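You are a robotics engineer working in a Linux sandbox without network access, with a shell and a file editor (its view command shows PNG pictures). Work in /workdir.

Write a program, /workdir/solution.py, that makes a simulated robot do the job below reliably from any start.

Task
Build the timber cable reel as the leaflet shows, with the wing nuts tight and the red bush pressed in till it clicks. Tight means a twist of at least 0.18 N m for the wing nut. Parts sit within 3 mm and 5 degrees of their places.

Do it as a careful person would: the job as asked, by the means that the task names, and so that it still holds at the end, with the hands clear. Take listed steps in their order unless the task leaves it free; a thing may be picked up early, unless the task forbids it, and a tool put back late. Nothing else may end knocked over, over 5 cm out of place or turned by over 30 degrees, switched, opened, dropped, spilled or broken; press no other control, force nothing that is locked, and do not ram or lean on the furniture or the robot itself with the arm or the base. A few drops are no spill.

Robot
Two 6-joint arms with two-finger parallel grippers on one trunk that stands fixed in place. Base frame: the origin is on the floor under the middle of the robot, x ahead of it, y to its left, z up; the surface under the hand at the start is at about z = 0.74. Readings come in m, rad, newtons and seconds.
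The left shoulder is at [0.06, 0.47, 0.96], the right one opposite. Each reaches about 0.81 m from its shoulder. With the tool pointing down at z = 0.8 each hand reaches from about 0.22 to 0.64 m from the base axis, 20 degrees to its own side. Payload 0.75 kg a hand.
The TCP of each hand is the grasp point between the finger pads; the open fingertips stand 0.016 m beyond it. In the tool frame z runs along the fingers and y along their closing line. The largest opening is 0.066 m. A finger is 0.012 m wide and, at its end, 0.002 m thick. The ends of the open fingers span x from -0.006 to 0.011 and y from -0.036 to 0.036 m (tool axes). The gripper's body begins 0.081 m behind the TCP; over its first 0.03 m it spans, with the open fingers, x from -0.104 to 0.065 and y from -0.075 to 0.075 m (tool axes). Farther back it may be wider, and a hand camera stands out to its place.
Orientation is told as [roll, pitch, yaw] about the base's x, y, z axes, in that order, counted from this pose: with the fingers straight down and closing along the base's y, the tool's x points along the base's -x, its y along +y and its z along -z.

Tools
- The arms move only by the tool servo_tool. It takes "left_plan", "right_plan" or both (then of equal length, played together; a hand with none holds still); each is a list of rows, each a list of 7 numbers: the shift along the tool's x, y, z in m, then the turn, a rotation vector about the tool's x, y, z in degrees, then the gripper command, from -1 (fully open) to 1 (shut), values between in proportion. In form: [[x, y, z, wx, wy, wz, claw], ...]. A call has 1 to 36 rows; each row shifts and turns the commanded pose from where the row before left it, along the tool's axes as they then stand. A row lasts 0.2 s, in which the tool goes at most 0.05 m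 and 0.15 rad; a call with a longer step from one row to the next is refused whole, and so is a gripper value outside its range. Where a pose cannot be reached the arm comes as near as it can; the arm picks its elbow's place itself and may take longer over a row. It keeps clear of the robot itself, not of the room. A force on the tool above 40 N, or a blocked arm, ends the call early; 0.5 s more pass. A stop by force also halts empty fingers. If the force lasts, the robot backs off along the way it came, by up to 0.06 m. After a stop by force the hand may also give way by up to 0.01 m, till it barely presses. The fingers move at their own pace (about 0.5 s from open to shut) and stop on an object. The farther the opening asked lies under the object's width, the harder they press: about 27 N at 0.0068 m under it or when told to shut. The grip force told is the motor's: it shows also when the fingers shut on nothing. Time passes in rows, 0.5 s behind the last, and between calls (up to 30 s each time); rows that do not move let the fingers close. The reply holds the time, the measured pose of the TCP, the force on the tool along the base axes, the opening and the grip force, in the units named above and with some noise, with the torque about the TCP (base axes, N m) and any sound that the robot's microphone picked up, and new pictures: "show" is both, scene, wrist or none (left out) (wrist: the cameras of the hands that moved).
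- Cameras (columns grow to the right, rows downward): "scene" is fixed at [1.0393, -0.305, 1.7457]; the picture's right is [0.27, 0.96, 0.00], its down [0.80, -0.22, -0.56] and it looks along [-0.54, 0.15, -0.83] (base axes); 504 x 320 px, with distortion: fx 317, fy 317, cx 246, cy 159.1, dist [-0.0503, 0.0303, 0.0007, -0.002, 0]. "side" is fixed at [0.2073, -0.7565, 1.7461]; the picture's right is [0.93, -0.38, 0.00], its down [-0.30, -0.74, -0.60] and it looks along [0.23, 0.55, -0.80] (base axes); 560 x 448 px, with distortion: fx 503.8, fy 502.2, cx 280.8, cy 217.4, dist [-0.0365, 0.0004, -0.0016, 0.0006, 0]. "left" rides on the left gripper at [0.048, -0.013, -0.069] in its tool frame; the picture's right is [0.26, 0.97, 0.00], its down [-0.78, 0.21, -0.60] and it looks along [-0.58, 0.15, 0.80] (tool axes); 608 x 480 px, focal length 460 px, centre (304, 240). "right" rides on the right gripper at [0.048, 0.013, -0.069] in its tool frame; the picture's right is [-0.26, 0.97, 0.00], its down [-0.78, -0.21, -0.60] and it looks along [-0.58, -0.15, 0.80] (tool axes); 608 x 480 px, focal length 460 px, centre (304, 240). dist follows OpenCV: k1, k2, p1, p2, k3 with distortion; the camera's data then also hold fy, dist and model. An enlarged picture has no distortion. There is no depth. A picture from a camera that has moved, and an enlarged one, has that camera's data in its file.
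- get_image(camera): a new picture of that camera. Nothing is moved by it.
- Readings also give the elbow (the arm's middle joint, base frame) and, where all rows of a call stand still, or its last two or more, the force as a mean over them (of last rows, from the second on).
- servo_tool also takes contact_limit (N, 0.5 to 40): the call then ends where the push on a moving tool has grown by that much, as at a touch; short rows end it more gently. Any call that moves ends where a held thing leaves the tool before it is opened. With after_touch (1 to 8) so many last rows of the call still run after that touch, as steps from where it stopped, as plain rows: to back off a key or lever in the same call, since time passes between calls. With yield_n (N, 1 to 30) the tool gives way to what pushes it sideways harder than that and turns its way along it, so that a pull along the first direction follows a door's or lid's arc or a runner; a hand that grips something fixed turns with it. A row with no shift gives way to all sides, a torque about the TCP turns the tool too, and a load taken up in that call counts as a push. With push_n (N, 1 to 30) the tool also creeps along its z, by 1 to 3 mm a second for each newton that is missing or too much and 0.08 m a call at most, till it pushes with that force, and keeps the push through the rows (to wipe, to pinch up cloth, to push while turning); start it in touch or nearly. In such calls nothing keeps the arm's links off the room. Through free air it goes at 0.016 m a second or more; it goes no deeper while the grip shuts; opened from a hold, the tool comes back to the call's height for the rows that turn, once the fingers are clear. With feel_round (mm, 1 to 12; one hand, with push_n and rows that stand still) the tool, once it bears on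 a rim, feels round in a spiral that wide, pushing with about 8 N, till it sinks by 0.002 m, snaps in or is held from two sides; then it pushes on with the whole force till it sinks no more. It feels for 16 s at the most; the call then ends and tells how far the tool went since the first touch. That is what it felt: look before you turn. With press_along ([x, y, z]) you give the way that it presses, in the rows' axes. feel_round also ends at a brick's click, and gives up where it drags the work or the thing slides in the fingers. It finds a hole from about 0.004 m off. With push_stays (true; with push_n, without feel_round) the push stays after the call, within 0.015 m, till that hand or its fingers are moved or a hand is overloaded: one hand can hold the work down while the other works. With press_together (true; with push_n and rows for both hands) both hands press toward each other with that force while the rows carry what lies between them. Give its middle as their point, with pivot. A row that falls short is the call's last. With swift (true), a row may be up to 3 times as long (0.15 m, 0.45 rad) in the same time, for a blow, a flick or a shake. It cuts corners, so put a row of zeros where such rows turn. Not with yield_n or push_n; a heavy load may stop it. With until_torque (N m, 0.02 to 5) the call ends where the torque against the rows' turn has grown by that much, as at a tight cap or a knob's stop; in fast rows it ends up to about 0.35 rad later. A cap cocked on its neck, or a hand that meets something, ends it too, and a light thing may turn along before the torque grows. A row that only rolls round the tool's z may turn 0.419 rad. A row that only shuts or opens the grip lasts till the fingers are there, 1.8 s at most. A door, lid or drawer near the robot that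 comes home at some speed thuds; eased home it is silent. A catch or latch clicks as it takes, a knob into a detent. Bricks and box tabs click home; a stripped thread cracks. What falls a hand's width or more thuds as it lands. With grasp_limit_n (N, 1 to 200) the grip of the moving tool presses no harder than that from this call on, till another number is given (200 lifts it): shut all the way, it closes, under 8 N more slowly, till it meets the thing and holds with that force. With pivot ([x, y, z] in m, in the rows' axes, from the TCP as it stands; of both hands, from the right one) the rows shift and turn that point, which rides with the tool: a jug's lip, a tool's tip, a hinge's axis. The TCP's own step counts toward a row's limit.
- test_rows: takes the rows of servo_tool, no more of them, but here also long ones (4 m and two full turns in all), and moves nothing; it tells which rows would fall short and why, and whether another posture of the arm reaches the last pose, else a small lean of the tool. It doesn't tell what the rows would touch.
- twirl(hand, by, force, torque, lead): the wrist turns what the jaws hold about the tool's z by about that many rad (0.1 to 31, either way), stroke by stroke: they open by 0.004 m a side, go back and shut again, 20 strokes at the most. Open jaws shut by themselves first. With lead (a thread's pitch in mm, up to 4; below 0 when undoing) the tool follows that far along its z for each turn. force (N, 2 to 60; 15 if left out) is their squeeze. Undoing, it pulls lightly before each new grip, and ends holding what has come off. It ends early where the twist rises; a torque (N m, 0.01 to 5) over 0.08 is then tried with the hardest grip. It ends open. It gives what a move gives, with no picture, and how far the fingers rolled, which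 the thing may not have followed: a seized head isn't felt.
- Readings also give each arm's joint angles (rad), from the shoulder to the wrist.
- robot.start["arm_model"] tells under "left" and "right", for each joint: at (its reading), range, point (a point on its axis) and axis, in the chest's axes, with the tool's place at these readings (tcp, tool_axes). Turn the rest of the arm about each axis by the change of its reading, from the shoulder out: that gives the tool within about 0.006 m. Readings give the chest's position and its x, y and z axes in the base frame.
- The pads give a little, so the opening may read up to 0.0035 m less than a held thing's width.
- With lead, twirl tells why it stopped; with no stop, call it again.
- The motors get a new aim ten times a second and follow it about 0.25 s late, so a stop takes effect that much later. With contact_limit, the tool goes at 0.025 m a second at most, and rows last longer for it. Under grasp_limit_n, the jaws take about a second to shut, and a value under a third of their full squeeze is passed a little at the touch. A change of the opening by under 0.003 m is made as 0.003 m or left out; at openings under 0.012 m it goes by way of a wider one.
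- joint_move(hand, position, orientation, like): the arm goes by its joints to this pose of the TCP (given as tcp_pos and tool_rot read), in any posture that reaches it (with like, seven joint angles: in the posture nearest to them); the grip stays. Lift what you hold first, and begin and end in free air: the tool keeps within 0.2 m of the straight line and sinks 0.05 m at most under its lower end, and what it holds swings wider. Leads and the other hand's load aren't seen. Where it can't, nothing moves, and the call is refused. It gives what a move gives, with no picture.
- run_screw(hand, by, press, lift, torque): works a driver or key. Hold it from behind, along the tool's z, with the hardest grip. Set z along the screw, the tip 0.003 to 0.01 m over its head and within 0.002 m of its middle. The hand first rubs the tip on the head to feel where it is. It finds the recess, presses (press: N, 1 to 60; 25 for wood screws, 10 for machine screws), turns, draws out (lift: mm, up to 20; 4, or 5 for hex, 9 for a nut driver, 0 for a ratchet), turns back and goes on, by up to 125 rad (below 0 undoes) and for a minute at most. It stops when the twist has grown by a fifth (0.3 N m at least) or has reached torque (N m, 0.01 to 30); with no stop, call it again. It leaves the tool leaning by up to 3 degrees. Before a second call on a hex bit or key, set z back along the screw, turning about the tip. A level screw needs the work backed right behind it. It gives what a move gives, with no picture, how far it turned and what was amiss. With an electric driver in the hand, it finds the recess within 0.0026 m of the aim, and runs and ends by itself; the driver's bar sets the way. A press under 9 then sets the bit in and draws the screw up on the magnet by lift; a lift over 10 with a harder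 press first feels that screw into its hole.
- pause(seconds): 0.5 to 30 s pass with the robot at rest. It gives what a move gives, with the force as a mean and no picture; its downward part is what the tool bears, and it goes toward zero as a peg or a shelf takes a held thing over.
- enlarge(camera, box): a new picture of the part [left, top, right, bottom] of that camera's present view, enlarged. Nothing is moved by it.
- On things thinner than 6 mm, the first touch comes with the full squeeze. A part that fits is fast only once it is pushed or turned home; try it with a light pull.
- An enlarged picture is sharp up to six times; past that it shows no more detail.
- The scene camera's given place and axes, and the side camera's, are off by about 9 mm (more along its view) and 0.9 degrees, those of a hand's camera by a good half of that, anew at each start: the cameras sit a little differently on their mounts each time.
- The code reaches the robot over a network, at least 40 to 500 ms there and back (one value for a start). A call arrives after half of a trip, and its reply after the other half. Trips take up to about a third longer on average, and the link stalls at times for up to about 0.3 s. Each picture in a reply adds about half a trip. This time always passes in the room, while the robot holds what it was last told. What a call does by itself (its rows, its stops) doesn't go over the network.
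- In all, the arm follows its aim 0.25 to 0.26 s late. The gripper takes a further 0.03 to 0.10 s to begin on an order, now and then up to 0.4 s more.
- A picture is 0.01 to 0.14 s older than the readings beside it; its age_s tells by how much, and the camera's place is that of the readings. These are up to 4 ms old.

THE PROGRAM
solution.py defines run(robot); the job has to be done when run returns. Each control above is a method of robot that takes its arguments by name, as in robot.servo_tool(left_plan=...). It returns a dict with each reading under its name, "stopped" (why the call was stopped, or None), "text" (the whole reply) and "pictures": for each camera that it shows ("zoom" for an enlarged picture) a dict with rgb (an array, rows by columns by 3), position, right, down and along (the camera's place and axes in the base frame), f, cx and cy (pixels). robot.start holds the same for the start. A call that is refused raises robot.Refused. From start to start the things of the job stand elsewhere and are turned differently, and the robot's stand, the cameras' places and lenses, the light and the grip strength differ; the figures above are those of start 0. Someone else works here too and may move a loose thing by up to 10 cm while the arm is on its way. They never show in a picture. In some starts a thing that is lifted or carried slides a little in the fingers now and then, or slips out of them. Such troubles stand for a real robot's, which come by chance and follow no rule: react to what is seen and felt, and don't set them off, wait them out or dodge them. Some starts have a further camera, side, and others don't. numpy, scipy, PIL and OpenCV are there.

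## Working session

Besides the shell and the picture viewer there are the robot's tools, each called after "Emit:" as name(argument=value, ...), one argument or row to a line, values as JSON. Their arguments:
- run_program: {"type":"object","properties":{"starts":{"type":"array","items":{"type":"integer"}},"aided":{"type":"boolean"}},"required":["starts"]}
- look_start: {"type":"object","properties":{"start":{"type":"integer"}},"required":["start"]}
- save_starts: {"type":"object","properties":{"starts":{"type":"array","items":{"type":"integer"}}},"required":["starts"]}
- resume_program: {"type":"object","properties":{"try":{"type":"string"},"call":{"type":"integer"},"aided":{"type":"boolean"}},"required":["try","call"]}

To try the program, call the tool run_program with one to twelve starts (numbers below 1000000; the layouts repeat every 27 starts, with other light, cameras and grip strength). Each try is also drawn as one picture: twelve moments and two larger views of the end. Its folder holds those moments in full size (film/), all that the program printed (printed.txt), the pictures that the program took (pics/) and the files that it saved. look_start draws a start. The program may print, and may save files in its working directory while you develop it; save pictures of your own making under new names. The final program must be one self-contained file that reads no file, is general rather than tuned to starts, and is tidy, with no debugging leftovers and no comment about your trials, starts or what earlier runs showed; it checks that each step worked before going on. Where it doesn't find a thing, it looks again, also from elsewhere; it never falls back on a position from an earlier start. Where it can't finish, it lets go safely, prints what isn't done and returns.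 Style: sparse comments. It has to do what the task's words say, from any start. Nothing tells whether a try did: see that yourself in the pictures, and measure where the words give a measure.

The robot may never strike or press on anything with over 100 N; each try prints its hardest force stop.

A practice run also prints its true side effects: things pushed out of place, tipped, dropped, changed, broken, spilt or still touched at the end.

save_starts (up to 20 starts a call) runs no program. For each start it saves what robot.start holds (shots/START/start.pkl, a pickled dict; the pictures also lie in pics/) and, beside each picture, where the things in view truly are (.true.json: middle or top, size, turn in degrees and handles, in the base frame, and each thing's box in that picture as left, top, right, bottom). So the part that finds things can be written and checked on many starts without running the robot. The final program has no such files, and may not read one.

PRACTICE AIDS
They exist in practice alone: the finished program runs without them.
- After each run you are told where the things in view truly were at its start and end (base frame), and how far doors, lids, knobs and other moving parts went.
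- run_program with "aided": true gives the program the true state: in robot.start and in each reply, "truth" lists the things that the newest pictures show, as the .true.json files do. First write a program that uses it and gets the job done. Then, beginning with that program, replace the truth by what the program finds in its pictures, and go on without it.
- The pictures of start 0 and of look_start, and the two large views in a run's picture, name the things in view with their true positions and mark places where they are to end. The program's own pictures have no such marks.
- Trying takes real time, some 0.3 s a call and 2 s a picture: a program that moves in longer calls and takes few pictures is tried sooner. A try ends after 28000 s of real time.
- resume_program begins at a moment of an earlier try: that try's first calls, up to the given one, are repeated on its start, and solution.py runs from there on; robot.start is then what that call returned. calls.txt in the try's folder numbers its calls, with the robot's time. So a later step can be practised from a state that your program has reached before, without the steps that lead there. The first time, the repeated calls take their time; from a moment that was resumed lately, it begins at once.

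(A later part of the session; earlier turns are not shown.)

```bash
cd /workdir; cat src/e_calib.py src/f_site.py
```

```text
# ---------------------------------------------------------------- calibration

ERROR_SPREAD = np.r_[np.full(6, 0.035), 3.5 * MM, 3.5 * MM, 9 * MM, np.full(3, 0.008), 0.002, 0.004, 0.006, 0.006]
LOOSE = [0.05, 0.05, 0.02, 0.06, 0.06, 0.1]


def in_wood(view):
    """The view with only the wood showing."""
    plain = copy.copy(view)
    plain.soft, plain.grains = np.repeat(3 * blur(view.hue('wood'), 1.5)[..., None], 3, 2), {}
    return plain


def rough_lower(view, T, reach):
    """The lower flange from a guess within reach, by a camera whose pose is not trusted."""
    plain = in_wood(view)
    T = best_pose([plain], OUTLINE, [T], square(reach, 5 * MM), 5)[1]
    T = Fit([plain], OUTLINE, T, [0.05, 0.05, 0.015, 0.04, 0.04, 0.01], (20, 10, 5)).T
    T = Fit([view], RIM, T, LOOSE, (5, 3, 2)).T
    turns = [best_pose([view], LOWER, [T @ flat(0, 0, 0, a)], np.zeros((1, 3)), 3) for a in np.arange(-45, 45, 2) * DEG]
    U = max(turns, key=lambda turn: turn[0])[1]
    starts = [(U @ flat(0, 0, 0, a), reaches) for a in (0, -0.04, 0.04) for reaches in ((3, 2, 2), (10, 6, 4, 2.5, 2))]
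    return max((Fit([view], LOWER, U, LOOSE, reaches) for U, reaches in starts), key=lambda fit: fit.share)


class Calibration:
    """Works out the errors of both arms' readings from their sightings of the lower flange."""

    def __init__(self, arms, flange):
        self.arms, self.flange, self.sightings, self.tips = arms, flange, {}, {}

    def add(self, view, T):
        if not self.sightings:
            self.flange = flat(T[0, 3], T[1, 3], BENCH, yaw_of(T))
        self.sightings[view] = inv(view.camera) @ T

    def add_fingers(self, views):
        """Notes in which directions the camera has its own open fingertips."""
        view, arm = copy.copy(views[0]), views[0].arm
        view.soft, view.grains = np.median([view.soft for view in views], axis=0), {}
        view.camera, view.open, axes = arm.lens, view.inside, arm.lens[:3, :3]
        ranges = [pose(axes[:, 2] * d * MM) for d in range(-30, 31, 3)]
        T = best_pose([view], FINGER_EDGES, ranges, square(13 * MM, 0.7 * MM) @ axes.T, 3)[1]
        fit = Fit([view], FINGER_EDGES, T, ERROR_SPREAD[6:12], (8, 5, 3, 2), axes=axes, prior=np.eye(4), pivot=view.eye)
        log('  fingers', round(fit.share, 2), fit.seen, at(inv(arm.lens) @ inv(fit.T) @ arm.lens) * 1e3)
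        if fit.share > 0.7:
            self.tips[arm] = unit(put(inv(arm.lens) @ fit.T, FINGER_TIPS))

    def misses(self, arms):
        out = []
        for view, seen in self.sightings.items():
            if view.arm in arms:
                T = view.arm.true(view.q, view.load) @ view.arm.mount() @ seen
                d = gap(T @ flat(0, 0, PLY), self.flange @ flat(0, 0, PLY))
                d[5] = wrap(d[5], np.pi / 4)
                out.append(d / np.array([0.4 * MM, 0.4 * MM, 0.5 * MM, 0.004, 0.004, 0.005]))
        return np.array(out)

    def solve(self, arms):
        def residuals(p):
            for k, arm in enumerate(arms):
                arm.error = p[3 + 16 * k:19 + 16 * k].copy()
            self.flange = flat(p[0], p[1], BENCH, p[2])
            kept = (p[:3] - start[:3]) / (1e-4 if arms[0] is not self.arms[0] else 1.0)
            tips = [(unit(put(inv(arm.mount()), FINGER_TIPS)) - self.tips[arm]).ravel() / 0.002 for arm in self.tips]
            return np.concatenate([kept] + tips + [arm.error / ERROR_SPREAD for arm in arms] + [self.misses(arms).ravel()])

        start = np.concatenate([self.flange[:2, 3], [yaw_of(self.flange)]] + [arm.error for arm in arms])
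        scale = np.concatenate([np.full(3, 0.01)] + [ERROR_SPREAD] * len(arms))
        residuals(least_squares(residuals, start, x_scale=scale, loss='soft_l1', f_scale=2, ftol=1e-3, max_nfev=12).x)

    def revise(self, views):
        """Fits the flange anew in each picture, beginning where all of them together put it."""
        for view in views:
            view.refresh()
        trials = [[Fit([view], LOWER, self.flange @ flat(0, 0, 0, turn), LOOSE, (5, 3, 2, 2)) for view in views]
                  for turn in (0, np.pi / 4)]
        turned = int(np.argmax([sum(fit.share for fit in fits) for fits in trials]))
        self.flange = self.flange @ flat(0, 0, 0, turned * np.pi / 4)
        for view, fit in zip(views, trials[turned]):
            self.sightings.pop(view, None)
            if fit.share > 0.68 and fit.seen > 150:
                self.sightings[view] = inv(view.camera) @ fit.T

    def stations(self, arm, count, seed):
        """Postures to see the flange from that together tell most about the arm's errors."""
        rng, found, target = np.random.default_rng(seed), [], at(self.flange) + Z * 0.03
        for _ in range(4000):
            R = rot(np.r_[rng.normal(size=2) * 0.45, 0]) @ downward(rng.uniform(-np.pi, np.pi))
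            T = arm.viewpoint(target, R, rng.uniform(0.27, 0.42), 130)
            steep = unit(at(T @ arm.lens) - target)[2] > 0.68 and R[2, 2] < -0.6
            q = arm.solve(T, 0.08) if steep and T[2, 3] > 0.97 and 0.24 < T[0, 3] < 0.56 else None
            if len(found) == 70:
                break
            if q is not None:
                _, axes, points = arm.chain(q)
                found.append((q, np.vstack([np.cross(axes, target - points).T / MM, axes.T / 0.008])))
        known, chosen = np.diag(np.r_[np.full(6, 0.035), 0.03, 0.03, 1e-4, 1e-3, 1e-3, 0.1] ** -2.0), []
        for _ in range(min(count, len(found))):
            gains = [np.c_[J, np.diag([1 / MM] * 3 + [125] * 3)] for _, J in found]
            best = int(np.argmax([np.linalg.slogdet(known + J.T @ J)[1] for J in gains]))
            known += gains[best].T @ gains[best]
            chosen.append(found.pop(best)[0])
        chosen.sort(key=lambda q: q[5], reverse=bool(arm.q[5] > 0))
        return chosen


# ---------------------------------------------------------------- finding parts

WORK_LOW, WORK_HIGH = np.array([0.14, -0.84]), np.array([0.9, 0.76])


class Part:
    """A loose part and where it was seen."""

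    def __init__(self, kind, T, rest, score=1.0):
        self.kind, self.T, self.rest, self.score = kind, T, rest, score
        self.failed, self.hops, self.begun = [], 0, None

    @property
    def middle(self):
        return put(self.T, self.kind.middle)

    @property
    def support(self):
        return (self.T @ inv(self.rest.T))[2, 3]

    def variants(self):
        """Its pose, turned and rolled as far as an outline seen from above leaves open."""
        middle = pose(self.kind.middle)
        rolls = [self.T @ flat(0, 0, 0, roll) @ middle for roll in self.rest.rolls]
        return [nudge(T, np.r_[np.zeros(5), yaw]) @ inv(middle) for T in rolls for yaw in self.rest.play]

    def seated(self, seen, support):
        """The resting pose on that support which is nearest to a seen pose."""
        R = seen[:3, :3] @ self.rest.T[:3, :3].T
        T = flat(0, 0, support, np.arctan2(R[1, 0] - R[0, 1], R[0, 0] + R[1, 1])) @ self.rest.T
        return moved(T, (put(seen, self.kind.middle) - put(T, self.kind.middle)) * (1, 1, 0))


def from_above(view, image, low, cell, size, z):
    """The image laid on the level z, with rows along x and columns along y."""
    R, t = view.camera[:3, :3].T, np.r_[low, z] - view.eye
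    K = np.array([[view.f, 0, view.centre[0]], [0, view.f, view.centre[1]], [0, 0, 1]])
    H = K @ R @ np.stack([Y * cell, X * cell, t], 1)
    rows, columns = np.ogrid[:size[0], :size[1]]
    ahead = H[2, 0] * columns + H[2, 1] * rows + H[2, 2] > 0.02
    laid = cv2.warpPerspective(image, H, (int(size[1]), int(size[0])), flags=cv2.INTER_LINEAR | cv2.WARP_INVERSE_MAP)
    return laid * (ahead[..., None] if laid.ndim == 3 else ahead)


def outline_matches(view, kind, rest, support, window=None, count=6):
    """Poses at which a top of this outline is brighter than what lies round it."""
    cell, z = np.clip(rest.extent / 16, 1 * MM, 3 * MM), support + rest.level
    reach = 1.25 * (view.eye[2] - z)
    border = view.on_level(np.array([(0, 0), (1, 0), (0, 1), (1, 1)]) * view.size, z)[:, :2]
    low = np.max([WORK_LOW, view.eye[:2] - reach, border.min(0) - kind.radius] + ([window[0]] if window else []), 0)
    high = np.min([WORK_HIGH, view.eye[:2] + reach, border.max(0) + kind.radius] + ([window[1]] if window else []), 0)
    size = ((high - low) / cell).astype(int)
    if size.min() < 20:
        return []
    bright = np.log(view.rgb.max(2).astype(np.float32) + 12)
    laid = blur(from_above(view, blur(bright, max(0.5, 0.4 * cell * view.f / reach)), low, cell, size, z), 0.7)
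    slope = np.stack([cv2.Sobel(laid, cv2.CV_32F, *d, scale=0.125) for d in ((0, 1), (1, 0))], -1)
    shown = cv2.erode(from_above(view, view.open, low, cell, size, z).astype(np.float32), np.ones((3, 3)))
    slope = blur(slope * (shown / (np.linalg.norm(slope, axis=2) + 0.03))[..., None], 0.9)
    half = int(rest.extent / cell) + 2
    scores = []
    for yaw in rest.yaws:
        R = rot(Z * yaw)
        kernel = np.zeros((2 * half + 1, 2 * half + 1, 2), np.float32)
        spots = np.round((rest.outline.points @ R.T)[:, :2] / cell).astype(int) + half
        np.add.at(kernel, tuple(spots.T), (np.cross(Z, rest.outline.along) @ R.T)[:, :2] / len(spots))
        scores.append(sum(cv2.filter2D(slope[..., k], -1, kernel[..., k], borderType=cv2.BORDER_CONSTANT) for k in (0, 1)))
    best = np.max(scores, axis=0)
    peaks = np.argwhere((best > 0.33) & (best == cv2.dilate(best, np.ones((half + 1,) * 2))))
    peaks = sorted(map(tuple, peaks), key=lambda peak: -best[peak])[:count]
    return [(flat(*(low + np.array(peak) * cell), support, rest.yaws[np.argmax([s[peak] for s in scores])]) @ rest.T,
             float(best[peak])) for peak in peaks]


def wooden_discs(view):
    """Middles of the flanges without a blue hub, for a camera whose pose is only roughly known."""
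    cell = 8 * MM
    size = ((WORK_HIGH - WORK_LOW) / cell).astype(int)
    wood, blue, shown = (from_above(view, blur(mask, 1.5), WORK_LOW, cell, size, BENCH + PLY).astype(np.float32)
                         for mask in (view.hue('wood'), view.hue('blue'), view.open))
    radii = np.hypot(*np.ogrid[-20:21, -20:21]) * cell

    def share(mask, zone):
        kernel = (zone / zone.sum()).astype(np.float32)
        return cv2.filter2D(mask, -1, kernel) / np.maximum(cv2.filter2D(shown, -1, kernel), 0.6)

    score = share(wood, radii < 0.112) - share(wood, (radii > 0.13) & (radii < 0.16)) - 10 * share(blue, radii < 0.06)
    peaks = np.argwhere((score > 0.55) & (score == cv2.dilate(score, np.ones((25, 25)))))
    return [(score[tuple(peak)], flat(*(WORK_LOW + peak * cell), BENCH)) for peak in peaks]


def has_colour(view, kind, rest, T):
    """Whether the top of the part, at that pose, has the colour that it should."""
    top = rest.outline.points + np.cross(Z, rest.outline.along) * min(rest.extent / 9, 3 * MM) + Z * rest.level
    points = put(T @ inv(rest.T), top)
    uv = view.project(points[view.shows(points)])
    if len(uv) < 0.5 * len(points):
        return False
    if kind is UPPER:
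        hub = view.project(put(T, polygon(16.5 * MM, 31 * MM, 20)))
        return sample(view.hue('blue'), hub).mean() > 0.3
    wood, red, blue = (sample(view.hue(name), uv).mean() for name in ('wood', 'red', 'blue'))
    return {'wood': wood > 0.6, 'red': red > 0.6, 'steel': wood + red + blue < 0.5}[kind.colour]


def find_parts(views, kind, rests, supports, window=None, others=()):
    """The parts of that kind in the pictures, the surest first."""
    found = []
    for view, rest, support in itertools.product(views, rests, supports):
        for T, match in outline_matches(view, kind, rest, support, window, kind.count + 2):
            if has_colour(view, kind, rest, T):
                T = best_pose([view], kind.shape, Part(kind, T, rest).variants(), square(2 * MM, 1 * MM), 2, others)[1]
                fit = Fit([view], kind.shape, T, [4 * MM, 4 * MM, 3 * MM, 0.015, 0.015, 0.1], (5, 3, 2), others)
                part = Part(kind, fit.T, rest, match * fit.share)
                part.T = part.seated(fit.T, support)
                found += [part] * (part.score > 0.3 and fit.seen > 20)
    parts, apart = [], min(kind.radius, 16 * MM) * 1.1
    for part in sorted(found, key=lambda part: -part.score):
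        twin = next((other for other in parts if norm((other.middle - part.middle)[:2]) < apart), None)
        if twin is None:
            parts.append(part)
        elif twin.rest is part.rest and norm(twin.middle - part.middle) < 6 * MM:
            twin.score += 0.15 * part.score
    return sorted(parts, key=lambda part: -part.score)


# ---------------------------------------------------------------- the bench and what stands on it

CELL = 2 * MM
GRID = np.round((WORK_HIGH - WORK_LOW) / CELL).astype(int)
CELLS = np.stack(np.meshgrid(*(WORK_LOW[k] + np.arange(GRID[k]) * CELL for k in (0, 1)), indexing='ij'), -1)
RACK = Shape(1).bulk(box((-93, 93), (-111, 111), (0, 6))).bulk(box((-79, 79), (-96, 96), (0, 20)))
BOARD = Shape(1).bulk(box((-24, 81), (-111, 111), (0, 8)))
for across in (-0.09, -0.03, 0.03, 0.09):
    BOARD.bulk(cylinder(7 * MM, 0, 15.5 * MM) + Y * across).bulk(cylinder(3 * MM, 0, 14.5 * MM) + (0.06, across, 0))


def cell_of(points):
    index = np.round((np.asarray(points)[..., :2] - WORK_LOW) / CELL).astype(int)
    return tuple(np.moveaxis(np.clip(index, 0, GRID - 1), -1, 0))


def grown(image, radius):
    n = 2 * int(round(radius / CELL)) + 1
    return cv2.dilate(image, cv2.getStructuringElement(cv2.MORPH_ELLIPSE, (n, n)))


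def depth_in(mask):
    return cv2.distanceTransform(mask.astype(np.uint8), cv2.DIST_L2, 5) * CELL


def largest(mask):
    count, labels, stats, _ = cv2.connectedComponentsWithStats(mask.astype(np.uint8))
    return labels == 1 + np.argmax(stats[1:, 4]) if count > 1 else mask


def distance_to(point):
    return np.linalg.norm(CELLS - point[:2], axis=2)


def paint(things):
    """The height over the bench of (shape, pose) pairs."""
    heights = np.zeros(GRID, np.float32)
    hulls = [put(T, hull) for shape, T in things for hull in shape.hulls]
    for hull in sorted(hulls, key=lambda hull: hull[:, 2].max()):
        outline = np.round((hull[:, 1::-1] - WORK_LOW[::-1]) / CELL * 16).astype(np.int32)
        cv2.fillConvexPoly(heights, cv2.convexHull(outline), float(hull[:, 2].max() - BENCH), shift=4)
    return heights


class Bench:
    """Where the bench top was seen, and how high the leaflet stands."""

    def __init__(self):
        self.plain, self.white, self.shown = (np.zeros(GRID) for _ in range(3))
        self.tints = {}

    def laid(self, view):
        colours = from_above(view, blur(view.rgb, 1.5), WORK_LOW, CELL, GRID, BENCH)
        near = distance_to(view.eye) < 1.3 * (view.eye[2] - BENCH)
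        r, g, b = np.moveaxis(np.log(blur(colours, 1.0) + 4), 2, 0)
        return np.stack([g - r, g - b], -1), g, near & (from_above(view, view.open, WORK_LOW, CELL, GRID, BENCH) > 0.99)

    def learn_tint(self, views, flange):
        """The bench's colour for one camera, from round the lower flange."""
        ring = np.abs(distance_to(at(flange)) - 0.145) < 0.012
        samples = np.vstack([tint[ring & shown] for tint, _, shown in map(self.laid, views)])
        counts = [(np.abs(samples - tint).max(1) < 0.03).sum() for tint in samples[::50]]
        self.tints[views[0].arm] = samples[::50][np.argmax(counts)]

    def add(self, view):
        tint, light, shown = self.laid(view)
        off = np.abs(tint - self.tints[view.arm]).max(2)
        if (shown & (off < 0.05)).sum() > 1500:
            light = light - np.median(light[shown & (off < 0.05)])
            self.plain += shown & (off < 0.06) & (light > -0.55) & (light < 0.35)
            self.white += shown & (off < 0.3) & (light > 0.3)
            self.shown += shown

    def top(self, footprints):
        """The cells that are bench, given those on which known things stand."""
        known = (self.plain > 0) | (grown(footprints.astype(np.uint8), 10 * MM) > 0)
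        return largest(depth_in(depth_in(~known) < 6 * MM) > 10 * MM)

    def leaflet(self, top):
        flanked = (np.cumsum(top, axis=1) > 0) & (np.cumsum(top[:, ::-1], axis=1) > 0)[:, ::-1]
        paper = largest(depth_in((self.white > 0.3 * self.shown) & ~top & flanked) > 8 * MM)
        behind = np.cumsum(grown(paper.astype(np.uint8), 12 * MM), axis=0) > 0
        return np.minimum(np.cumsum(behind & ~top, axis=0) * CELL * 3.5, 0.34).astype(np.float32) * ~top


class Room:
    """The room that a hand has above a map of heights."""

    def __init__(self, heights):
        self.layers = {margin: grown(heights, margin * MM) + BENCH for margin in (2, 6, 10, 20)}

    def over(self, points, margin):
        return float((points[:, 2] - self.layers[margin][cell_of(points)]).min())

    def cost(self, T, opening):
        """How tight it is for the hand at T; infinite where it would touch."""
        tips, body = hand_at(T, opening)
        if self.over(tips, 2) < -0.4 * MM or self.over(body, 6) < 3 * MM:
            return np.inf
        return (0.8 * (self.over(tips, 6) < -0.4 * MM) + 0.2 * (self.over(tips, 10) < -0.4 * MM)
                + 0.6 * (self.over(body, 10) < 8 * MM) + 0.2 * (self.over(body, 20) < 14 * MM))


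def hand_at(T, opening):
    return (put(T, np.vstack(fingers(FINGER_SKIN, opening))),
            put(T, np.vstack([PALM_SKIN] + fingers(KNUCKLE_SKIN, opening))))
```

```bash
cd /workdir; cat src/g_hands.py
```

```text
# ---------------------------------------------------------------- handling

BACK = pose((0, 0, -45 * MM))
TURNS = np.arange(0, 360, 15) * DEG
UPPER_SEAT = flat(0, 0, DECK - PLY)
DECK_SHAPE = upper_flange().shape
for rod in RODS:
    rod_end(DECK_SHAPE, rod, PLY + 4 * MM, ROD_TOP - DECK + PLY)


class Lost(Trouble):
    """A part is not where it was thought to be."""

    def __init__(self, part, place):
        super().__init__('the %s was lost from sight' % part.kind.name)
        self.part, self.place = part, place


class Moved(Trouble):
    """The reel is not where it was thought to be."""

    def __init__(self):
        super().__init__('the reel was lost from sight')


class Workplace:
    """What stands on the bench, and the moves of the hands among it."""

    def __init__(self, robot):
        self.robot = robot
        self.right, self.left = self.arms = [Arm(robot, 'right'), Arm(robot, 'left')]
        self.bench, self.top, self.reel = Bench(), None, None
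        self.ground = np.where(CELLS[..., 0] < 0.62, 0.16, 0.36).astype(np.float32)
        self.loose, self.built, self.views = [], [], []

    @property
    def decked(self):
        return any(kind is UPPER for kind, _ in self.built)

    def things(self, without=None):
        loose = [(part.kind.shape, part.T) for part in self.loose if part is not without and part is not self.right.part]
        return loose + [(kind.shape, self.reel @ seat) for kind, seat in self.built]

    def heights(self, without=None):
        reel = [] if self.reel is None else [(LOWER, self.reel)]
        return np.maximum(self.ground, paint(reel + self.things(without)))

    def access(self, arm, room, T, opening):
        """What it costs the arm to work at T; infinite where it cannot."""
        q = arm.solve(T)
        if q is None:
            return np.inf
        cost = (np.arccos(np.clip(-T[2, 2], -1, 1)) ** 2 + 3 * max(0.55 - q[4], 0) + max(abs(q[3]) - 1.2, 0)
                + 0.02 * q[5] ** 2 + 4 * max(abs(q[5]) - 2.4, 0) + 3 * max(2.05 - arm.rest - q[2], 0))
        cost += room.cost(T, opening)
        if cost < np.inf and any(arm.solve(U) is None for U in (T @ BACK, moved(T, Z * 0.035), moved(T, -Z * 0.01))):
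            return np.inf
        return cost if cost < np.inf and room.cost(T @ BACK, opening) < np.inf else np.inf

    def go(self, arm, goal, beside=False, **options):
        """Takes the hand, and what it holds, over everything to the goal."""
        if not beside:
            self.park(self.left if arm is self.right else self.right)
        room, start, end = Room(self.heights(arm.part)), arm.tool, arm.solve(goal, -0.06)
        cargo = np.zeros((1, 3)) if arm.part is None else put(arm.held, arm.part.kind.skin)

        def clearance(q, margin):
            T = arm.true(q)
            return room.over(np.vstack(hand_at(T, max(arm.width, arm.opening)) + (put(T, cargo),)), margin)

        lowest = min(start[2, 3], goal[2, 3])
        for height in [] if end is None else lowest + np.arange(0, 0.33, 0.025):
            try:
                up, down = arm.rise(start, height), arm.rise(goal, height)
                middle = arm.across(up[-1] if up else arm.q, down[-1] if down else end)
            except Trouble:
                break
            if all(clearance(q, 20) > 16 * MM for q in [up[-1] if up else arm.q] + middle):
                slanted = [q for T, path in ((start, up), (goal, down)) for q in path
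                           if norm((at(arm.true(q)) - at(T))[:2]) > 5 * MM]
                if all(clearance(q, 2) > 0 for q in slanted):
                    if not arm.follow(up + middle + down[-2::-1] + [end] * bool(down), **options):
                        self.check_hold(arm)
                        raise Trouble('the %s arm was stopped on its way' % arm.side)
                    return
        raise Trouble('the %s hand finds no free way' % arm.side)

    def park(self, arm):
        if not arm.parked:
            self.go(arm, pose((0.26, -0.5 * arm.mirror, 1.03), downward(0.3 * arm.mirror)), beside=True)
            arm.parked = True

    def view_of(self, arm, target, distance, turn=0.0, lean=-0.3, **options):
        """A picture of the target from about that far above it, or None if the arm cannot get one."""
        room, choices = Room(self.heights(arm.part) + 0.03), []
        for yaw, pitch in itertools.product((0, 0.5, -0.5, 1.1, -1.1), np.arange(-0.4, 0.9, 0.2)):
            T = arm.viewpoint(target, downward(bearing(target - arm.base) + turn + yaw, pitch), distance, 150)
            if arm.solve(T, 0.03) is not None and room.cost(T, OPENING) == 0:
                choices.append((abs(yaw) * 0.4 + abs(pitch - lean), T))
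        if not choices:
            return None
        arm.opening = OPENING if arm.part is None else 0
        self.go(arm, min(choices, key=lambda choice: choice[0])[1], rest=1, show='wrist', **options)
        return arm.look()

    def see(self, view, part, reach=10 * MM):
        """The part's pose as this picture has it, or None."""
        kind, others = part.kind, self.things(part)
        guess = best_pose([view], kind.shape, part.variants(), square(reach, max(1.2 * MM, reach / 10)), 3, others)[1]
        guess = best_pose([view], kind.shape, [guess], square(reach / 8, reach / 24), 2, others)[1]
        tilt = 0.008 if part.rest is kind.rests[0] else 0.1
        spread = [5 * MM, 5 * MM, 5 * MM, tilt, tilt, 0.01 if kind.is_round and tilt < 0.01 else 0.15]
        towards = unit(view.eye - part.middle)
        fits = [Fit([view], kind.shape, moved(guess, towards * d * MM), spread, (9, 5, 3, 2), others, pivot=kind.middle)
                for d in (0, -5, 5)]
        fit = max(fits, key=lambda fit: fit.share)
        log('  see', kind.name, round(fit.share, 2), fit.seen, gap(fit.T, part.T) * 1e3)
        snap('see', view, [(kind.shape, fit.T)], others)
        if fit.share > 0.5 and fit.seen > 25:
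            return ranged(fit.T, part.T, kind.grasps[0].contact, view.eye, np.array([1, 1, 1.2 * MM]))

    def see_reel(self, view, held=(), reach=6 * MM):
        """The reel's pose as this picture has it, or None."""
        shape, seat = (DECK_SHAPE, UPPER_SEAT) if self.decked else (LOWER, np.eye(4))
        others = [thing for thing in self.things(view.arm.part) if thing[0] is not UPPER.shape or not self.decked]
        others += list(held)
        guess = best_pose([view], shape, [self.reel @ seat], square(reach, max(1.5 * MM, reach / 12)), 3, others)[1]
        fits = [Fit([view], shape, T, [4 * MM, 4 * MM, 3 * MM, 0.006, 0.006, 0.03], (8, 5, 3, 2), others, pivot=Z * PLY)
                for T in (guess, self.reel @ seat)]
        fit = max(fits, key=lambda fit: fit.share)
        log('  reel', round(fit.share, 2), fit.seen, gap(fit.T, self.reel @ seat) * 1e3)
        snap('reel', view, [(shape, fit.T)] + list(held), others)
        unmoved = fit.seen > 40 and norm(at(fit.T) - at(self.reel @ seat)) < 3 * MM
        return fit.T @ inv(seat) if fit.share > (0.55 if unmoved else 0.68) and fit.seen > 15 else None

    def see_held(self, arm, view):
        """Finds how the part lies in the fingers."""
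        self.check_hold(arm)
        kind, contact, axes = arm.part.kind, arm.grasp.contact, view.tool[:3, :3]
        known = view.tool @ arm.held
        shifts, starts = square(12 * MM, 1.5 * MM) @ axes[:, [0, 2, 1]].T, []
        for a in np.arange(-24, 25, 4) * DEG:
            turned = known @ pose(contact) @ pose(R=rot(arm.held[1, :3] * a)) @ pose(-contact)
            starts.append(best_pose([view], kind.close_up, [turned], shifts, 4))
        starts = [known] + [T for _, T in sorted(starts, key=lambda start: -start[0])[:4]]
        spread = np.array([2 * MM, 0.8 * MM, 2 * MM, 0.012, 0.04, 0.015])
        spread[3::2] += 0.1 * np.abs(arm.held[::2, 2]) * (kind is NUT)
        fits = [Fit([view], kind.close_up, T, spread, (12, 7, 4, 2.5), axes=axes, pivot=contact, blunt=2) for T in starts]
        fit = max(fits, key=lambda fit: fit.share + 0.1 * (fit is fits[0]))
        found, turned = fit.T, norm(np.cross(fit.T[:3, 2], known[:3, 2]))
        if turned < 0.075:
            spread[4] = 0.012
            found = Fit([view], kind.close_up, found, spread, (5, 3), axes=axes, prior=known, pivot=contact, blunt=6).T
        log('  held', [round(f.share, 2) for f in fits], fit.seen, gap(inv(view.tool) @ found @ pose(contact), arm.held @ pose(contact)) * 1e3)
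        snap('held', view, [(kind.close_up, found)], ())
        if fit.share > (0.4 if turned < 0.075 else 0.58) and fit.seen > 15:
            arm.held = inv(view.tool) @ ranged(found, known, contact, view.eye, np.array([1.5, 1, 2.5]) * MM, axes)
        return kind.shape, view.tool @ arm.held

    def check_hold(self, arm):
        if arm.part is not None and not -5 * MM < arm.width - arm.grasp.width < 2 * MM:
            part, place = arm.part, at(arm.tool)
            log('  width', arm.width)
            if arm.width > 2 * MM:
                raise Trouble('the %s sits badly in the fingers' % part.kind.name)
            arm.part, arm.load = None, 0.0
            raise Lost(part, place)

    def hold_on(self, part, seen, grasp):
        """The tool's pose for that grasp, and whether the fingertips then stand on the part's support."""
        resting = part.seated(seen, part.support)
        rolled = rotvec(seen[:3, :3] @ resting[:3, :3].T)
        goal = nudge(seen @ pose(grasp.contact), np.r_[0, 0, 0, -0.4 * rolled]) @ pose(-grasp.contact) @ grasp.T
        tips = put(goal, np.vstack(fingers(FINGER, grasp.opening)))
        lowest = tips[tips[:, 2].argmin()]
        floor = BENCH + self.heights(part)[cell_of(lowest)] + put(seen, part.kind.middle)[2] - part.middle[2]
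        return moved(goal, Z * max(floor - lowest[2], 0)), lowest[2] < floor + 1.5 * MM

    def pick(self, arm, part, grasp):
        kind = part.kind
        log('pick', arm.side, kind.name, at(part.T) * 1e3, 'tilt', round(grasp.tilt / DEG), 'q', arm.solve(part.T @ grasp.T))
        part.failed.append(grasp)
        arm.opening = grasp.opening
        self.go(arm, part.T @ grasp.T @ BACK, rest=1, show='wrist')
        seen = self.see(arm.look(), part)
        seen = self.see(arm.look(), part, 25 * MM) if seen is None else seen
        if seen is None:
            raise Lost(part, part.middle)
        goal, flush = self.hold_on(part, seen, grasp)
        part.T = part.seated(seen, part.support)
        arm.glide(goal @ pose((0, 0, -10 * MM)), 0.018)
        arm.settle(goal @ pose((0, 0, -10 * MM)), within=1.3 * MM, upright=3 * MM, tries=3)
        if flush:
            arm.touch_down(goal)
        else:
            arm.glide(goal, 0.01)
            arm.settle(goal, within=1.3 * MM, upright=min(1.2 * MM + kind.radius / 40, 2.5 * MM), tries=4)
        miss = gap(arm.tool, goal)
        if norm(miss[:3]) > 5 * MM:
            raise Trouble('the fingers do not get round the %s' % kind.name)
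        arm.opening = 0
        arm.send([np.zeros(6)] * 2)
        contact = put(inv(arm.tool) @ seen, grasp.contact) * (1, 0, 1)
        R = (inv(arm.tool) @ seen)[:3, :3]
        R = R if kind is NUT else swing(R @ grasp.T[:3, 1], Y) @ R
        arm.part, arm.grasp, arm.held = part, grasp, pose(contact - R @ grasp.contact, R)
        log('  grip', round(arm.width * 1e3, 1), arm.reply[arm.side + '_grasp_force'], miss * 1e3)
        if abs(arm.width - grasp.width + 1.5 * MM) > 3.2 * MM:
            arm.part = None
            raise Trouble('the fingers missed the %s' % kind.name)
        lifted = moved(arm.tool, Z * 0.03)
        arm.load = kind.weight
        arm.glide(lifted, 0.012)
        self.check_hold(arm)

    def let_go(self, arm, room=6 * MM):
        """Opens the fingers and draws them back; gives the pose that the part had."""
        T, start = arm.tool @ arm.held, arm.tool
        arm.grip(min(arm.grasp.width + 2 * room, OPENING))
        arm.part, arm.load = None, 0.0
        arm.glide(arm.raised(start @ BACK, 0), 0.015)
        return T

    def set_down(self, arm, goal, rest):
        part = arm.part
        log('set', arm.side, at(goal) * 1e3, 'q', arm.solve(goal @ inv(arm.held)))
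        self.go(arm, moved(goal @ inv(arm.held), Z * 0.03), rest=1, show='wrist')
        self.see_held(arm, arm.look())
        tool = goal @ inv(arm.held)
        if Room(self.heights(part)).cost(moved(tool, Z * 2 * MM), arm.width) == np.inf:
            raise Trouble('the %s has turned in the fingers' % part.kind.name)
        arm.glide(moved(tool, Z * 7 * MM), 0.015)
        arm.settle(moved(tool, Z * 7 * MM), within=3 * MM, upright=3 * MM, tries=2)
        arm.touch_down(tool)
        self.check_hold(arm)
        part.rest, part.failed = rest, []
        part.T = part.seated(self.let_go(arm), (goal @ inv(rest.T))[2, 3])

    def spots(self, part, arms, taken=None, count=7):
        """Free places for the part within reach of those arms, with their costs."""
        heights, radius = self.heights(part), part.rest.extent if part.kind is not TUBE else 0.013
        free = depth_in(self.top & (heights == 0) & (True if taken is None else ~taken))
        cost = 25 * np.maximum(radius + 0.035 - free, 0) + 6 * np.maximum(0.1 - depth_in(heights < 0.06), 0)
        cost[free < radius + 0.008] = np.inf
        levels = np.zeros(GRID)
        if self.decked and part.kind in (WASHER, NUT):
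            deck = (np.abs(distance_to(at(self.reel)) - 0.099) < CELL) & (grown(heights, 0.028) < DECK + 3 * MM)
            cost[deck], levels[deck] = 0, DECK
        for arm in arms:
            span = distance_to(arm.base)
            cost += (12 if arm is self.right else 5) * np.maximum(span - 0.5, 0) + 5 * np.maximum(0.4 - span, 0)
        found = []
        while len(found) < count and cost.min() < 4:
            best = np.unravel_index(cost.argmin(), cost.shape)
            found.append((float(cost[best]), np.r_[CELLS[best], BENCH + levels[best]]))
            cost[distance_to(CELLS[best]) < 0.03] = np.inf
        return found

    def takes(self, arm, room, part, grasps):
        costs = [(self.access(arm, room, part.T @ grasp.T, grasp.opening) + grasp.cost + 2 * part.failed.count(grasp), grasp)
                 for grasp in grasps]
        return sorted((pair for pair in costs if pair[0] < np.inf), key=lambda pair: pair[0])

    def best_move(self, arm, part, grasps, goals, leaning=1.65, opening=None):
        """The cost, grasp and goal of the easiest way to take the part to one of the (cost, pose) goals."""
        room, choices = Room(self.heights(part)), []
        for cost, grasp in self.takes(arm, room, part, grasps):
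            for more, goal in goals:
                tilt = np.arccos(np.clip(-goal[2, :3] @ grasp.T[:3, 2], -1, 1))
                choices += [(cost + more + tilt ** 2, cost + more, grasp, goal)] * bool(tilt < leaning)
        best = np.inf, None, None
        for least, cost, grasp, goal in sorted(choices, key=lambda choice: choice[0])[:6000]:
            if least > best[0] - 0.25:
                break
            cost += self.access(arm, room, goal @ grasp.T, opening or grasp.opening)
            if cost < best[0]:
                best = cost, grasp, goal
        return best

    def shift(self, part, taken=None, onward=True):
        """Moves the part to a free place; with onward, to one where the right hand can take it upright."""
        upright, plans = part.kind.rests[0], []
        for arm in self.arms:
            if norm((part.middle - arm.base)[:2]) < 0.78:
                spots = self.spots(part, {arm, self.right} if onward else {arm}, taken)
                for rest in {upright, part.rest}:
                    goals = [(cost, flat(*spot, yaw) @ rest.T) for cost, spot in spots for yaw in TURNS]
                    cost, grasp, goal = self.best_move(arm, part, part.kind.grasps, goals)
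                    cost += (rest is not upright) * (2.0 + 2 * part.hops) + 0.6 * (arm is self.left)
                    plans.append((cost, arm, grasp, goal, rest))
        cost, arm, grasp, goal, rest = min(plans, key=lambda plan: plan[0], default=[np.inf] * 5)
        log('shift', part.kind.name, [(plan[1].side, round(plan[0], 2)) for plan in plans])
        if cost == np.inf:
            raise Trouble('no hand can move the %s' % part.kind.name)
        self.pick(arm, part, grasp)
        self.set_down(arm, goal, rest)
        part.hops += 1
```

```bash
cd /workdir; cat src/h_survey.py; cat src/x_dev.py
```

```text
# ---------------------------------------------------------------- getting ready

LOOKOUTS = [(0.36, 0.08), (0.56, 0.08), (0.56, 0.33), (0.36, 0.33), (0.36, 0.58), (0.54, 0.58)]
AS_LAID_OUT = {TUBE: (0, 0), STAVE: (0, 6), UPPER: (0, 0), WASHER: (0, 16), NUT: (1, 3), BUSH: (0, 0)}
WITHIN_REACH = 0.478


class Site(Workplace):
    """Finds the parts and brings the lower flange within the right arm's reach."""

    def lookouts(self, arm):
        return [np.array([x, -y * arm.mirror, BENCH]) for x, y in LOOKOUTS]

    def reel_guesses(self):
        for arm in self.arms:
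            self.park(arm)
        cameras = [name for name in ('scene', 'side') if name in self.robot.start['pictures']]
        views = [View(self.robot.get_image(camera=name)['pictures'][name]) for name in cameras]
        yield from sorted((disc for view in views for disc in wooden_discs(view)), key=lambda disc: -disc[0])
        for arm in self.arms:
            for target in self.lookouts(arm):
                view = self.view_of(arm, target, 0.45)
                yield from wooden_discs(view) if view else []

    def first_sight(self):
        for _, guess in self.reel_guesses():
            view = self.view_of(self.right, at(guess), 0.38)
            fit = view and rough_lower(view, guess, 0.08)
            log('first sight', at(guess), fit and fit.share)
            if fit and fit.share > 0.62 and fit.seen > 150:
                return view, fit.T
        raise Trouble('the lower flange was not found')

    def calibrate(self):
        calibration = Calibration(self.arms, None)
        calibration.add(*self.first_sight())
        for arm in self.arms:
            views = [view for view in calibration.sightings if view.arm is arm]
            for seed, count in enumerate((8, 4, 0)):
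                if not count:
                    raise Trouble('the sightings of the lower flange do not agree')
                for q in calibration.stations(arm, count, seed):
                    self.go(arm, arm.true(q), rest=1, show='wrist')
                    views.append(arm.look())
                    fit = rough_lower(views[-1], calibration.flange, 0.06)
                    log('  station', round(fit.share, 2), fit.seen, gap(fit.T, calibration.flange) * 1e3)
                    if fit.share > 0.65 and fit.seen > 150:
                        calibration.add(views[-1], fit.T)
                        calibration.solve([arm])
                calibration.add_fingers(views)
                calibration.solve([arm])
                arm.doubt = 13
                calibration.revise(views)
                calibration.solve([arm])
                misses = calibration.misses([arm])
                log('calibrated', arm.side, len(misses), np.linalg.norm(misses, axis=-1), arm.error * 1e3, at(calibration.flange) * 1e3)
                if sum(norm(miss) < 6 for miss in misses) >= max(7, 0.75 * len(misses)):
                    break
            for view in views:
                view.refresh()
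            self.bench.learn_tint(views, calibration.flange)
            for view in views:
                self.bench.add(view)
            self.views += views + self.overview(arm)
        self.reel = calibration.flange

    def overview(self, arm, turn=0.0, distance=0.42):
        views = [view for view in (self.view_of(arm, target, distance, turn) for target in self.lookouts(arm)) if view]
        for view in views:
            view.wide = True
            self.bench.add(view)
        return views

    def placed(self, kind):
        return [part for part in self.loose if part.kind is kind]

    def missing(self, kind):
        return kind.count - len(self.placed(kind)) - sum(other is kind for other, _ in self.built)

    def enter(self, parts):
        """Takes up those of the found parts that are not yet known."""
        for part in parts:
            known = [other.middle for other in self.placed(part.kind)]
            known += [put(self.reel @ seat, kind.middle) for kind, seat in self.built if kind is part.kind]
            new = all(norm((part.middle - middle)[:2]) > min(part.kind.radius, 0.02) for middle in known)
            log('  found', part.kind.name, round(part.score, 2), part.middle * 1e3, part.kind.rests.index(part.rest), new)
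            if new and part.score > 0.36 and self.missing(part.kind) > 0:
                self.loose.append(part)

    def survey(self):
        for attempt in range(3):
            try:
                self.views = []
                self.calibrate()
                break
            except Trouble:
                if attempt == 2:
                    raise
                self.bench = Bench()
        views = [view for view in self.views if view.wide]
        for attempt in range(3):
            for kind, (rest, support) in AS_LAID_OUT.items():
                if self.missing(kind):
                    self.enter(find_parts(views, kind, [kind.rests[rest]], [BENCH + support * MM]))
            if attempt == 2 or not any(self.missing(kind) for kind in KINDS):
                break
            views = [view for view in self.views if not view.wide]
            if attempt:
                views = self.overview(self.left, 0.9, 0.36) + self.overview(self.right, -0.9, 0.36)
        self.views = []
        self.map_ground()

    def map_ground(self):
        """Places the stave rack and the washer board by what stands on them, and the leaflet."""
        staves, washers = (np.array([part.middle for part in self.placed(kind)]) for kind in (STAVE, WASHER))
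        if len(staves) < 5 or len(washers) < 2:
            raise Trouble('the staves and washers were not found')
        yaw = np.angle(np.sum([np.exp(2j * yaw_of(part.T)) for part in self.placed(STAVE)]) * -1) / 2
        spread = staves @ rot(Z * yaw)
        rack = flat(*(rot(Z * yaw) @ (spread.min(0) + spread.max(0)) / 2)[:2], BENCH, yaw)
        offset = np.median(put(inv(rack), washers)[:, 0])
        holders = paint([(RACK, rack), (BOARD, rack @ flat(offset, 0, 0, np.pi * (offset > 0)))])
        self.top = self.bench.top(np.maximum(holders, paint([(LOWER, self.reel)] + self.things())) > 0)
        self.ground = np.maximum(holders, self.bench.leaflet(self.top))
        for part in self.placed(NUT):
            under = np.median(holders[cell_of(put(part.T, NUT.skin))])
            part.T = part.seated(part.T, BENCH + min(under, 8 * MM))
        log('rack', at(rack) * 1e3, yaw / DEG, offset)

    def sweep(self, target):
        """The cells that the lower flange passes on its way to the target."""
        start, way = at(self.reel)[:2], (target - at(self.reel))[:2]
        share = np.clip((CELLS - start) @ way / (way @ way + 1e-9), 0, 1)
        return np.linalg.norm(CELLS - start - share[..., None] * way, axis=2) < RIM_RADIUS + 0.02

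    def building_site(self):
        """The best place for the lower flange: near the right arm, with room left to hand parts over."""
        here, small = at(self.reel), [part for part in self.loose if part.kind is not UPPER]
        fixed = np.maximum(self.ground, paint([(UPPER.shape, part.T) for part in self.placed(UPPER)])) > 0
        clear, inside = depth_in(~fixed), depth_in(self.top)
        free = depth_in(self.top & ~fixed & (paint(self.things()) == 0))
        handover = (12 * np.maximum(distance_to(self.right.base) - 0.5, 0) + 25 * np.maximum(0.06 - free, 0)
                    + 5 * np.maximum(distance_to(self.left.base) - 0.5, 0) + 9 * (free < 0.04))
        places, handover = CELLS[::3, ::3][handover[::3, ::3] < 4], handover[::3, ::3][handover[::3, ::3] < 4]
        choices = []
        for span, turn in itertools.product(np.arange(0.42, 0.475, 0.01), np.arange(-0.5, 0.5, 0.015)):
            target = self.right.base * (1, 1, 0) + span * heading(bearing(here - self.right.base) + turn) + Z * BENCH
            path = here + np.linspace(0, 1, 30)[:, None] * (target - here)
            room = clear[cell_of(path)]
            if inside[cell_of(target)] > 0.1 and room.min() > min(room[0] - 3 * MM, 0.128):
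                blockers = sum(np.linalg.norm(path - part.middle, axis=1).min() < 0.165 for part in small if part.kind is not STAVE)
                passing = np.min(handover[np.linalg.norm(places - target[:2], axis=1) > 0.175], initial=4)
                cost = (3 * norm(target - here) + 0.3 * blockers + passing + 15 * max(span - 0.455, 0)
                        + 30 * max(0.145 - room[-1], 0) + 30 * max(0.125 - inside[cell_of(target)], 0))
                choices.append((cost, target))
        if not choices:
            raise Trouble('there is no room for the reel within reach')
        log('site', *min(choices, key=lambda choice: choice[0]))
        return min(choices, key=lambda choice: choice[0])[1]

    def bring_near(self):
        """One step toward the building site: a part out of the way, or a pull on the flange."""
        target = self.building_site()
        swept = self.sweep(target)
        for part in self.loose:
            if part.kind not in (UPPER, STAVE) and swept[cell_of(put(part.T, part.kind.skin))].any():
                if self.ground[cell_of(part.middle)] == 0:
                    return self.shift(part, grown(swept.astype(np.uint8), 0.02) > 0, onward=False)
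        self.drag(target)

    def drag(self, target):
        arm, room, way = self.right, Room(self.heights()), target - at(self.reel)
        choices = []
        for rod, turn, pitch in itertools.product(RODS, (0, 0.8, -0.8), (0, 0.25, 0.5, 0.75)):
            R = downward(bearing(at(self.reel) - arm.base) + turn, pitch)
            T = pose(put(self.reel, rod + Z * (ROD_TOP - 0.022)) - R @ (PAD, 0, TIP - 6 * MM), R)
            cost = self.access(arm, room, T, 0.034) + self.access(arm, Room(self.ground), moved(T, way), 0.034)
            choices.append((cost - 2 * unit(self.reel[:3, :3] @ rod) @ unit(way), inv(self.reel) @ T))
        cost, hold = min(choices, key=lambda choice: choice[0])
        if cost == np.inf:
            raise Trouble('no rod of the lower flange is within reach')
        arm.opening = 0.034
        self.go(arm, self.reel @ hold @ BACK, rest=1, show='wrist')
        goal = self.sight_reel(arm.look()) @ hold
        if norm(target - at(self.reel) - way) < 0.01:
            arm.glide(goal, 0.015)
            arm.settle(goal, within=1.5 * MM, upright=4 * MM, tries=3)
            arm.opening = 0
            arm.send([np.zeros(6)] * 2)
            log('drag', way * 1e3, arm.width)
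            if 3 * MM < arm.width < 11 * MM:
                start = arm.tool
                arm.glide(moved(start, way), 0.008)
                self.reel = moved(self.reel, (at(arm.tool) - at(start)) * (1, 1, 0))
            arm.grip(0.034)
            arm.glide(arm.raised(arm.tool @ BACK, 0), 0.015)
            self.find_reel()

    def find_reel(self):
        """Looks for the reel near its last place, and takes it to have turned by the least that fits."""
        shape, seat = (DECK_SHAPE, UPPER_SEAT) if self.decked else (LOWER, np.eye(4))
        for arm, turn in itertools.product([arm for arm in self.arms if arm.part is None], (0, 0.9, -0.9)):
            view = self.view_of(arm, at(self.reel @ seat), 0.36, turn)
            if view:
                T = best_pose([in_wood(view)], OUTLINE, [self.reel @ seat], square(0.13, 5 * MM), 5)[1]
                T = Fit([view], RIM, T, [0.02, 0.02, 2 * MM, 0.01, 0.01, 0.001], (14, 8, 4, 2)).T
                turns = [flat(T[0, 3], T[1, 3], BENCH, yaw_of(self.reel) + a) for a in np.arange(-44, 45, 2) * DEG]
                scores = [best_pose([view], shape, [U @ seat], square(2 * MM, 2 * MM), 2.5, self.on_reel(U))[0] for U in turns]
                last, self.reel = self.reel, turns[int(np.argmax(scores))]
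                try:
                    return self.sight_reel(view)
                except Moved:
                    self.reel = last
        raise Moved()

    def on_reel(self, reel):
        return [(kind.shape, reel @ seat) for kind, seat in self.built if kind is not UPPER]

    def sight_reel(self, view, held=(), reach=6 * MM):
        """The reel's pose as this picture has it; it is also kept for later."""
        seen = self.see_reel(view, held, reach)
        if seen is None:
            raise Moved()
        self.reel = flat(seen[0, 3], seen[1, 3], BENCH, yaw_of(seen))
        return seen

import sys, os, pickle, gzip, time, traceback
sys.path.insert(0, '/workdir/dev')
from hook import Logged
DEV = {}
def log(*a):
    r = DEV['robot']
    print('%d %.0f' % (r.n, r.clock), *a, file=DEV['f'], flush=True)
def snap(tag, view, items, others=()):
    img = np.ascontiguousarray(view.rgb[..., ::-1]).copy()
    img = cv2.resize(img, None, fx=1.5, fy=1.5, interpolation=cv2.INTER_CUBIC)
    for k, (s, T) in enumerate(items):
        for u in view.project(put(T, view.edges(s, T, others if k == 0 else ())[0])):
            cv2.circle(img, tuple(int(x) for x in np.round(((u + .5) * 1.5 - .5) * 16)), 16, [(0, 0, 255), (0, 255, 0)][k % 2], -1, cv2.LINE_AA, 4)
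    cv2.putText(img, '%d %s' % (DEV['robot'].n, tag), (5, 22), 0, .8, (0, 255, 255), 2)
    os.makedirs('snaps', exist_ok=True)
    cv2.imwrite('snaps/%04d_%s.jpg' % (DEV['robot'].n, tag), img, [1, 85])
    DEV.setdefault('views', {})[DEV['robot'].n] = 1
    pickle.dump((DEV['robot'].n, tag, view.arm and (view.arm.side, view.arm.error, view.load), [T for _, T in items]), DEV['sf']); DEV['sf'].flush()
def rep(tag, arm):
    if tag in ('shut',): return
    r = arm.reply
    log('   ', tag, 'p', at(arm.tool) * 1e3, 'q6 %.3f' % r['right_joint angles'][6], 'w %.1f' % (r['right_width'] * 1e3), 'F', r['right_contact_force'], 'Tz', r['right_wrist_torque'][2], r['stopped'], r.get('sound', ''), 'sl', arm.slack * 1e3,
          [(t['centre'], t['tilt'], t['yaw']) for t in r.get('truth', []) if ('nut' in t['name'] or 'bush' in t['name']) and t['centre'][2] > .85] if r['pictures'] else '')
def _ids():
    d = {}
    for i, k in enumerate(KINDS):
        d['k%d' % i] = k; d['s%d' % i] = k.shape
        for j, r in enumerate(k.rests): d['r%d_%d' % (i, j)] = r
        for j, g in enumerate(k.grasps): d['g%d_%d' % (i, j)] = g
    for c in (Job, Arm, Part, Bench, View): d['c' + c.__name__] = c
    return d
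def save(job, name):
    ids = {id(v): k for k, v in _ids().items()}; ids[id(job.robot)] = 'robot'
    class P(pickle.Pickler):
        def persistent_id(s, o): return ids.get(id(o))
    keep = [(a, a.reply, a.looked) for a in job.arms]
    for a in job.arms: a.reply = {k: ({} if k == 'pictures' else v) for k, v in a.reply.items()}; a.looked = None
    b = job.bench; job.bench = copy.copy(b)
    job.bench.plain, job.bench.white, job.bench.shown = (x.astype(np.float16) for x in (b.plain, b.white, b.shown))
    os.makedirs('ck', exist_ok=True)
    with gzip.open(name, 'wb', 1) as f: P(f, 2).dump(job)
    job.bench = b
    for a, r, l in keep: a.reply, a.looked = r, l
def restore(name, robot):
    ids = _ids(); ids['robot'] = robot
    class U(pickle.Unpickler):
        def persistent_load(s, k): return ids[k]
    job = U(gzip.open(name)).load()
    b = job.bench; b.plain, b.white, b.shown = (x.astype(float) for x in (b.plain, b.white, b.shown))
    return job
class Fake:
    def __init__(s, robot):
        s.start = pickle.load(open('/workdir/shots/0/start.pkl', 'rb'))
def run(robot):
    np.set_printoptions(precision=1, suppress=True, linewidth=190)
    resumed = robot.start['clock'] > 0
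    n0 = 0
    if resumed:
        import glob
        key = np.array([robot.start['right_tcp_pos'][i] + robot.start['left_tcp_pos'][i] for i in (0, 1)])
        print('key', key * 1e3, robot.start['clock'])
        want = open('/workdir/dev/resume.txt').read().split()
        name = glob.glob('/workdir/runs/%s/ck/%04d_*.pkl' % (want[0], int(want[1])))[0]
        print(name)
        n0 = int(os.path.basename(name).split('_')[0])
    robot = Logged(robot, n0)
    DEV.update(robot=robot, f=open('dbg.txt', 'w'), sf=open('snaps.pkl', 'wb'))
    if resumed:
        job = restore(name, robot); log('resumed', name)
        for a in job.arms: a.read(robot.start)
        for p in job.loose:
            for k, v in Part(p.kind, p.T, p.rest).__dict__.items(): p.__dict__.setdefault(k, v)
        for k, v in Job(Fake(robot)).__dict__.items(): job.__dict__.setdefault(k, v)
    else:
        job = Job(robot)
    step = job.step
    def stepped():
        r = robot.last
        if job.top is not None and 'right_tcp_pos' in r and 'left_tcp_pos' in r:
            del job.step
            save(job, 'ck/%04d_%.4f_%.4f.pkl' % (robot.n, r['right_tcp_pos'][0] + r['left_tcp_pos'][0], r['right_tcp_pos'][1] + r['left_tcp_pos'][1]))
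            job.step = stepped
        log('=== step', len(job.built), 'cpu', round(time.process_time()), 'pics', robot.npic)
        return step()
    job.step = stepped
    try:
        if 'experiment' in globals(): experiment(job)
        else:
            trouble = job.work()
            job.finish()
            print('Not done: %s (%s).' % (job.undone(), trouble) if trouble else 'The reel is built.')
    except BaseException:
        log(traceback.format_exc()); print(traceback.format_exc()[-300:])
    print('built', len(job.built), 'calls', robot.n, 'pics', robot.npic, 'cpu', round(time.process_time()), 'clock', robot.clock)
```

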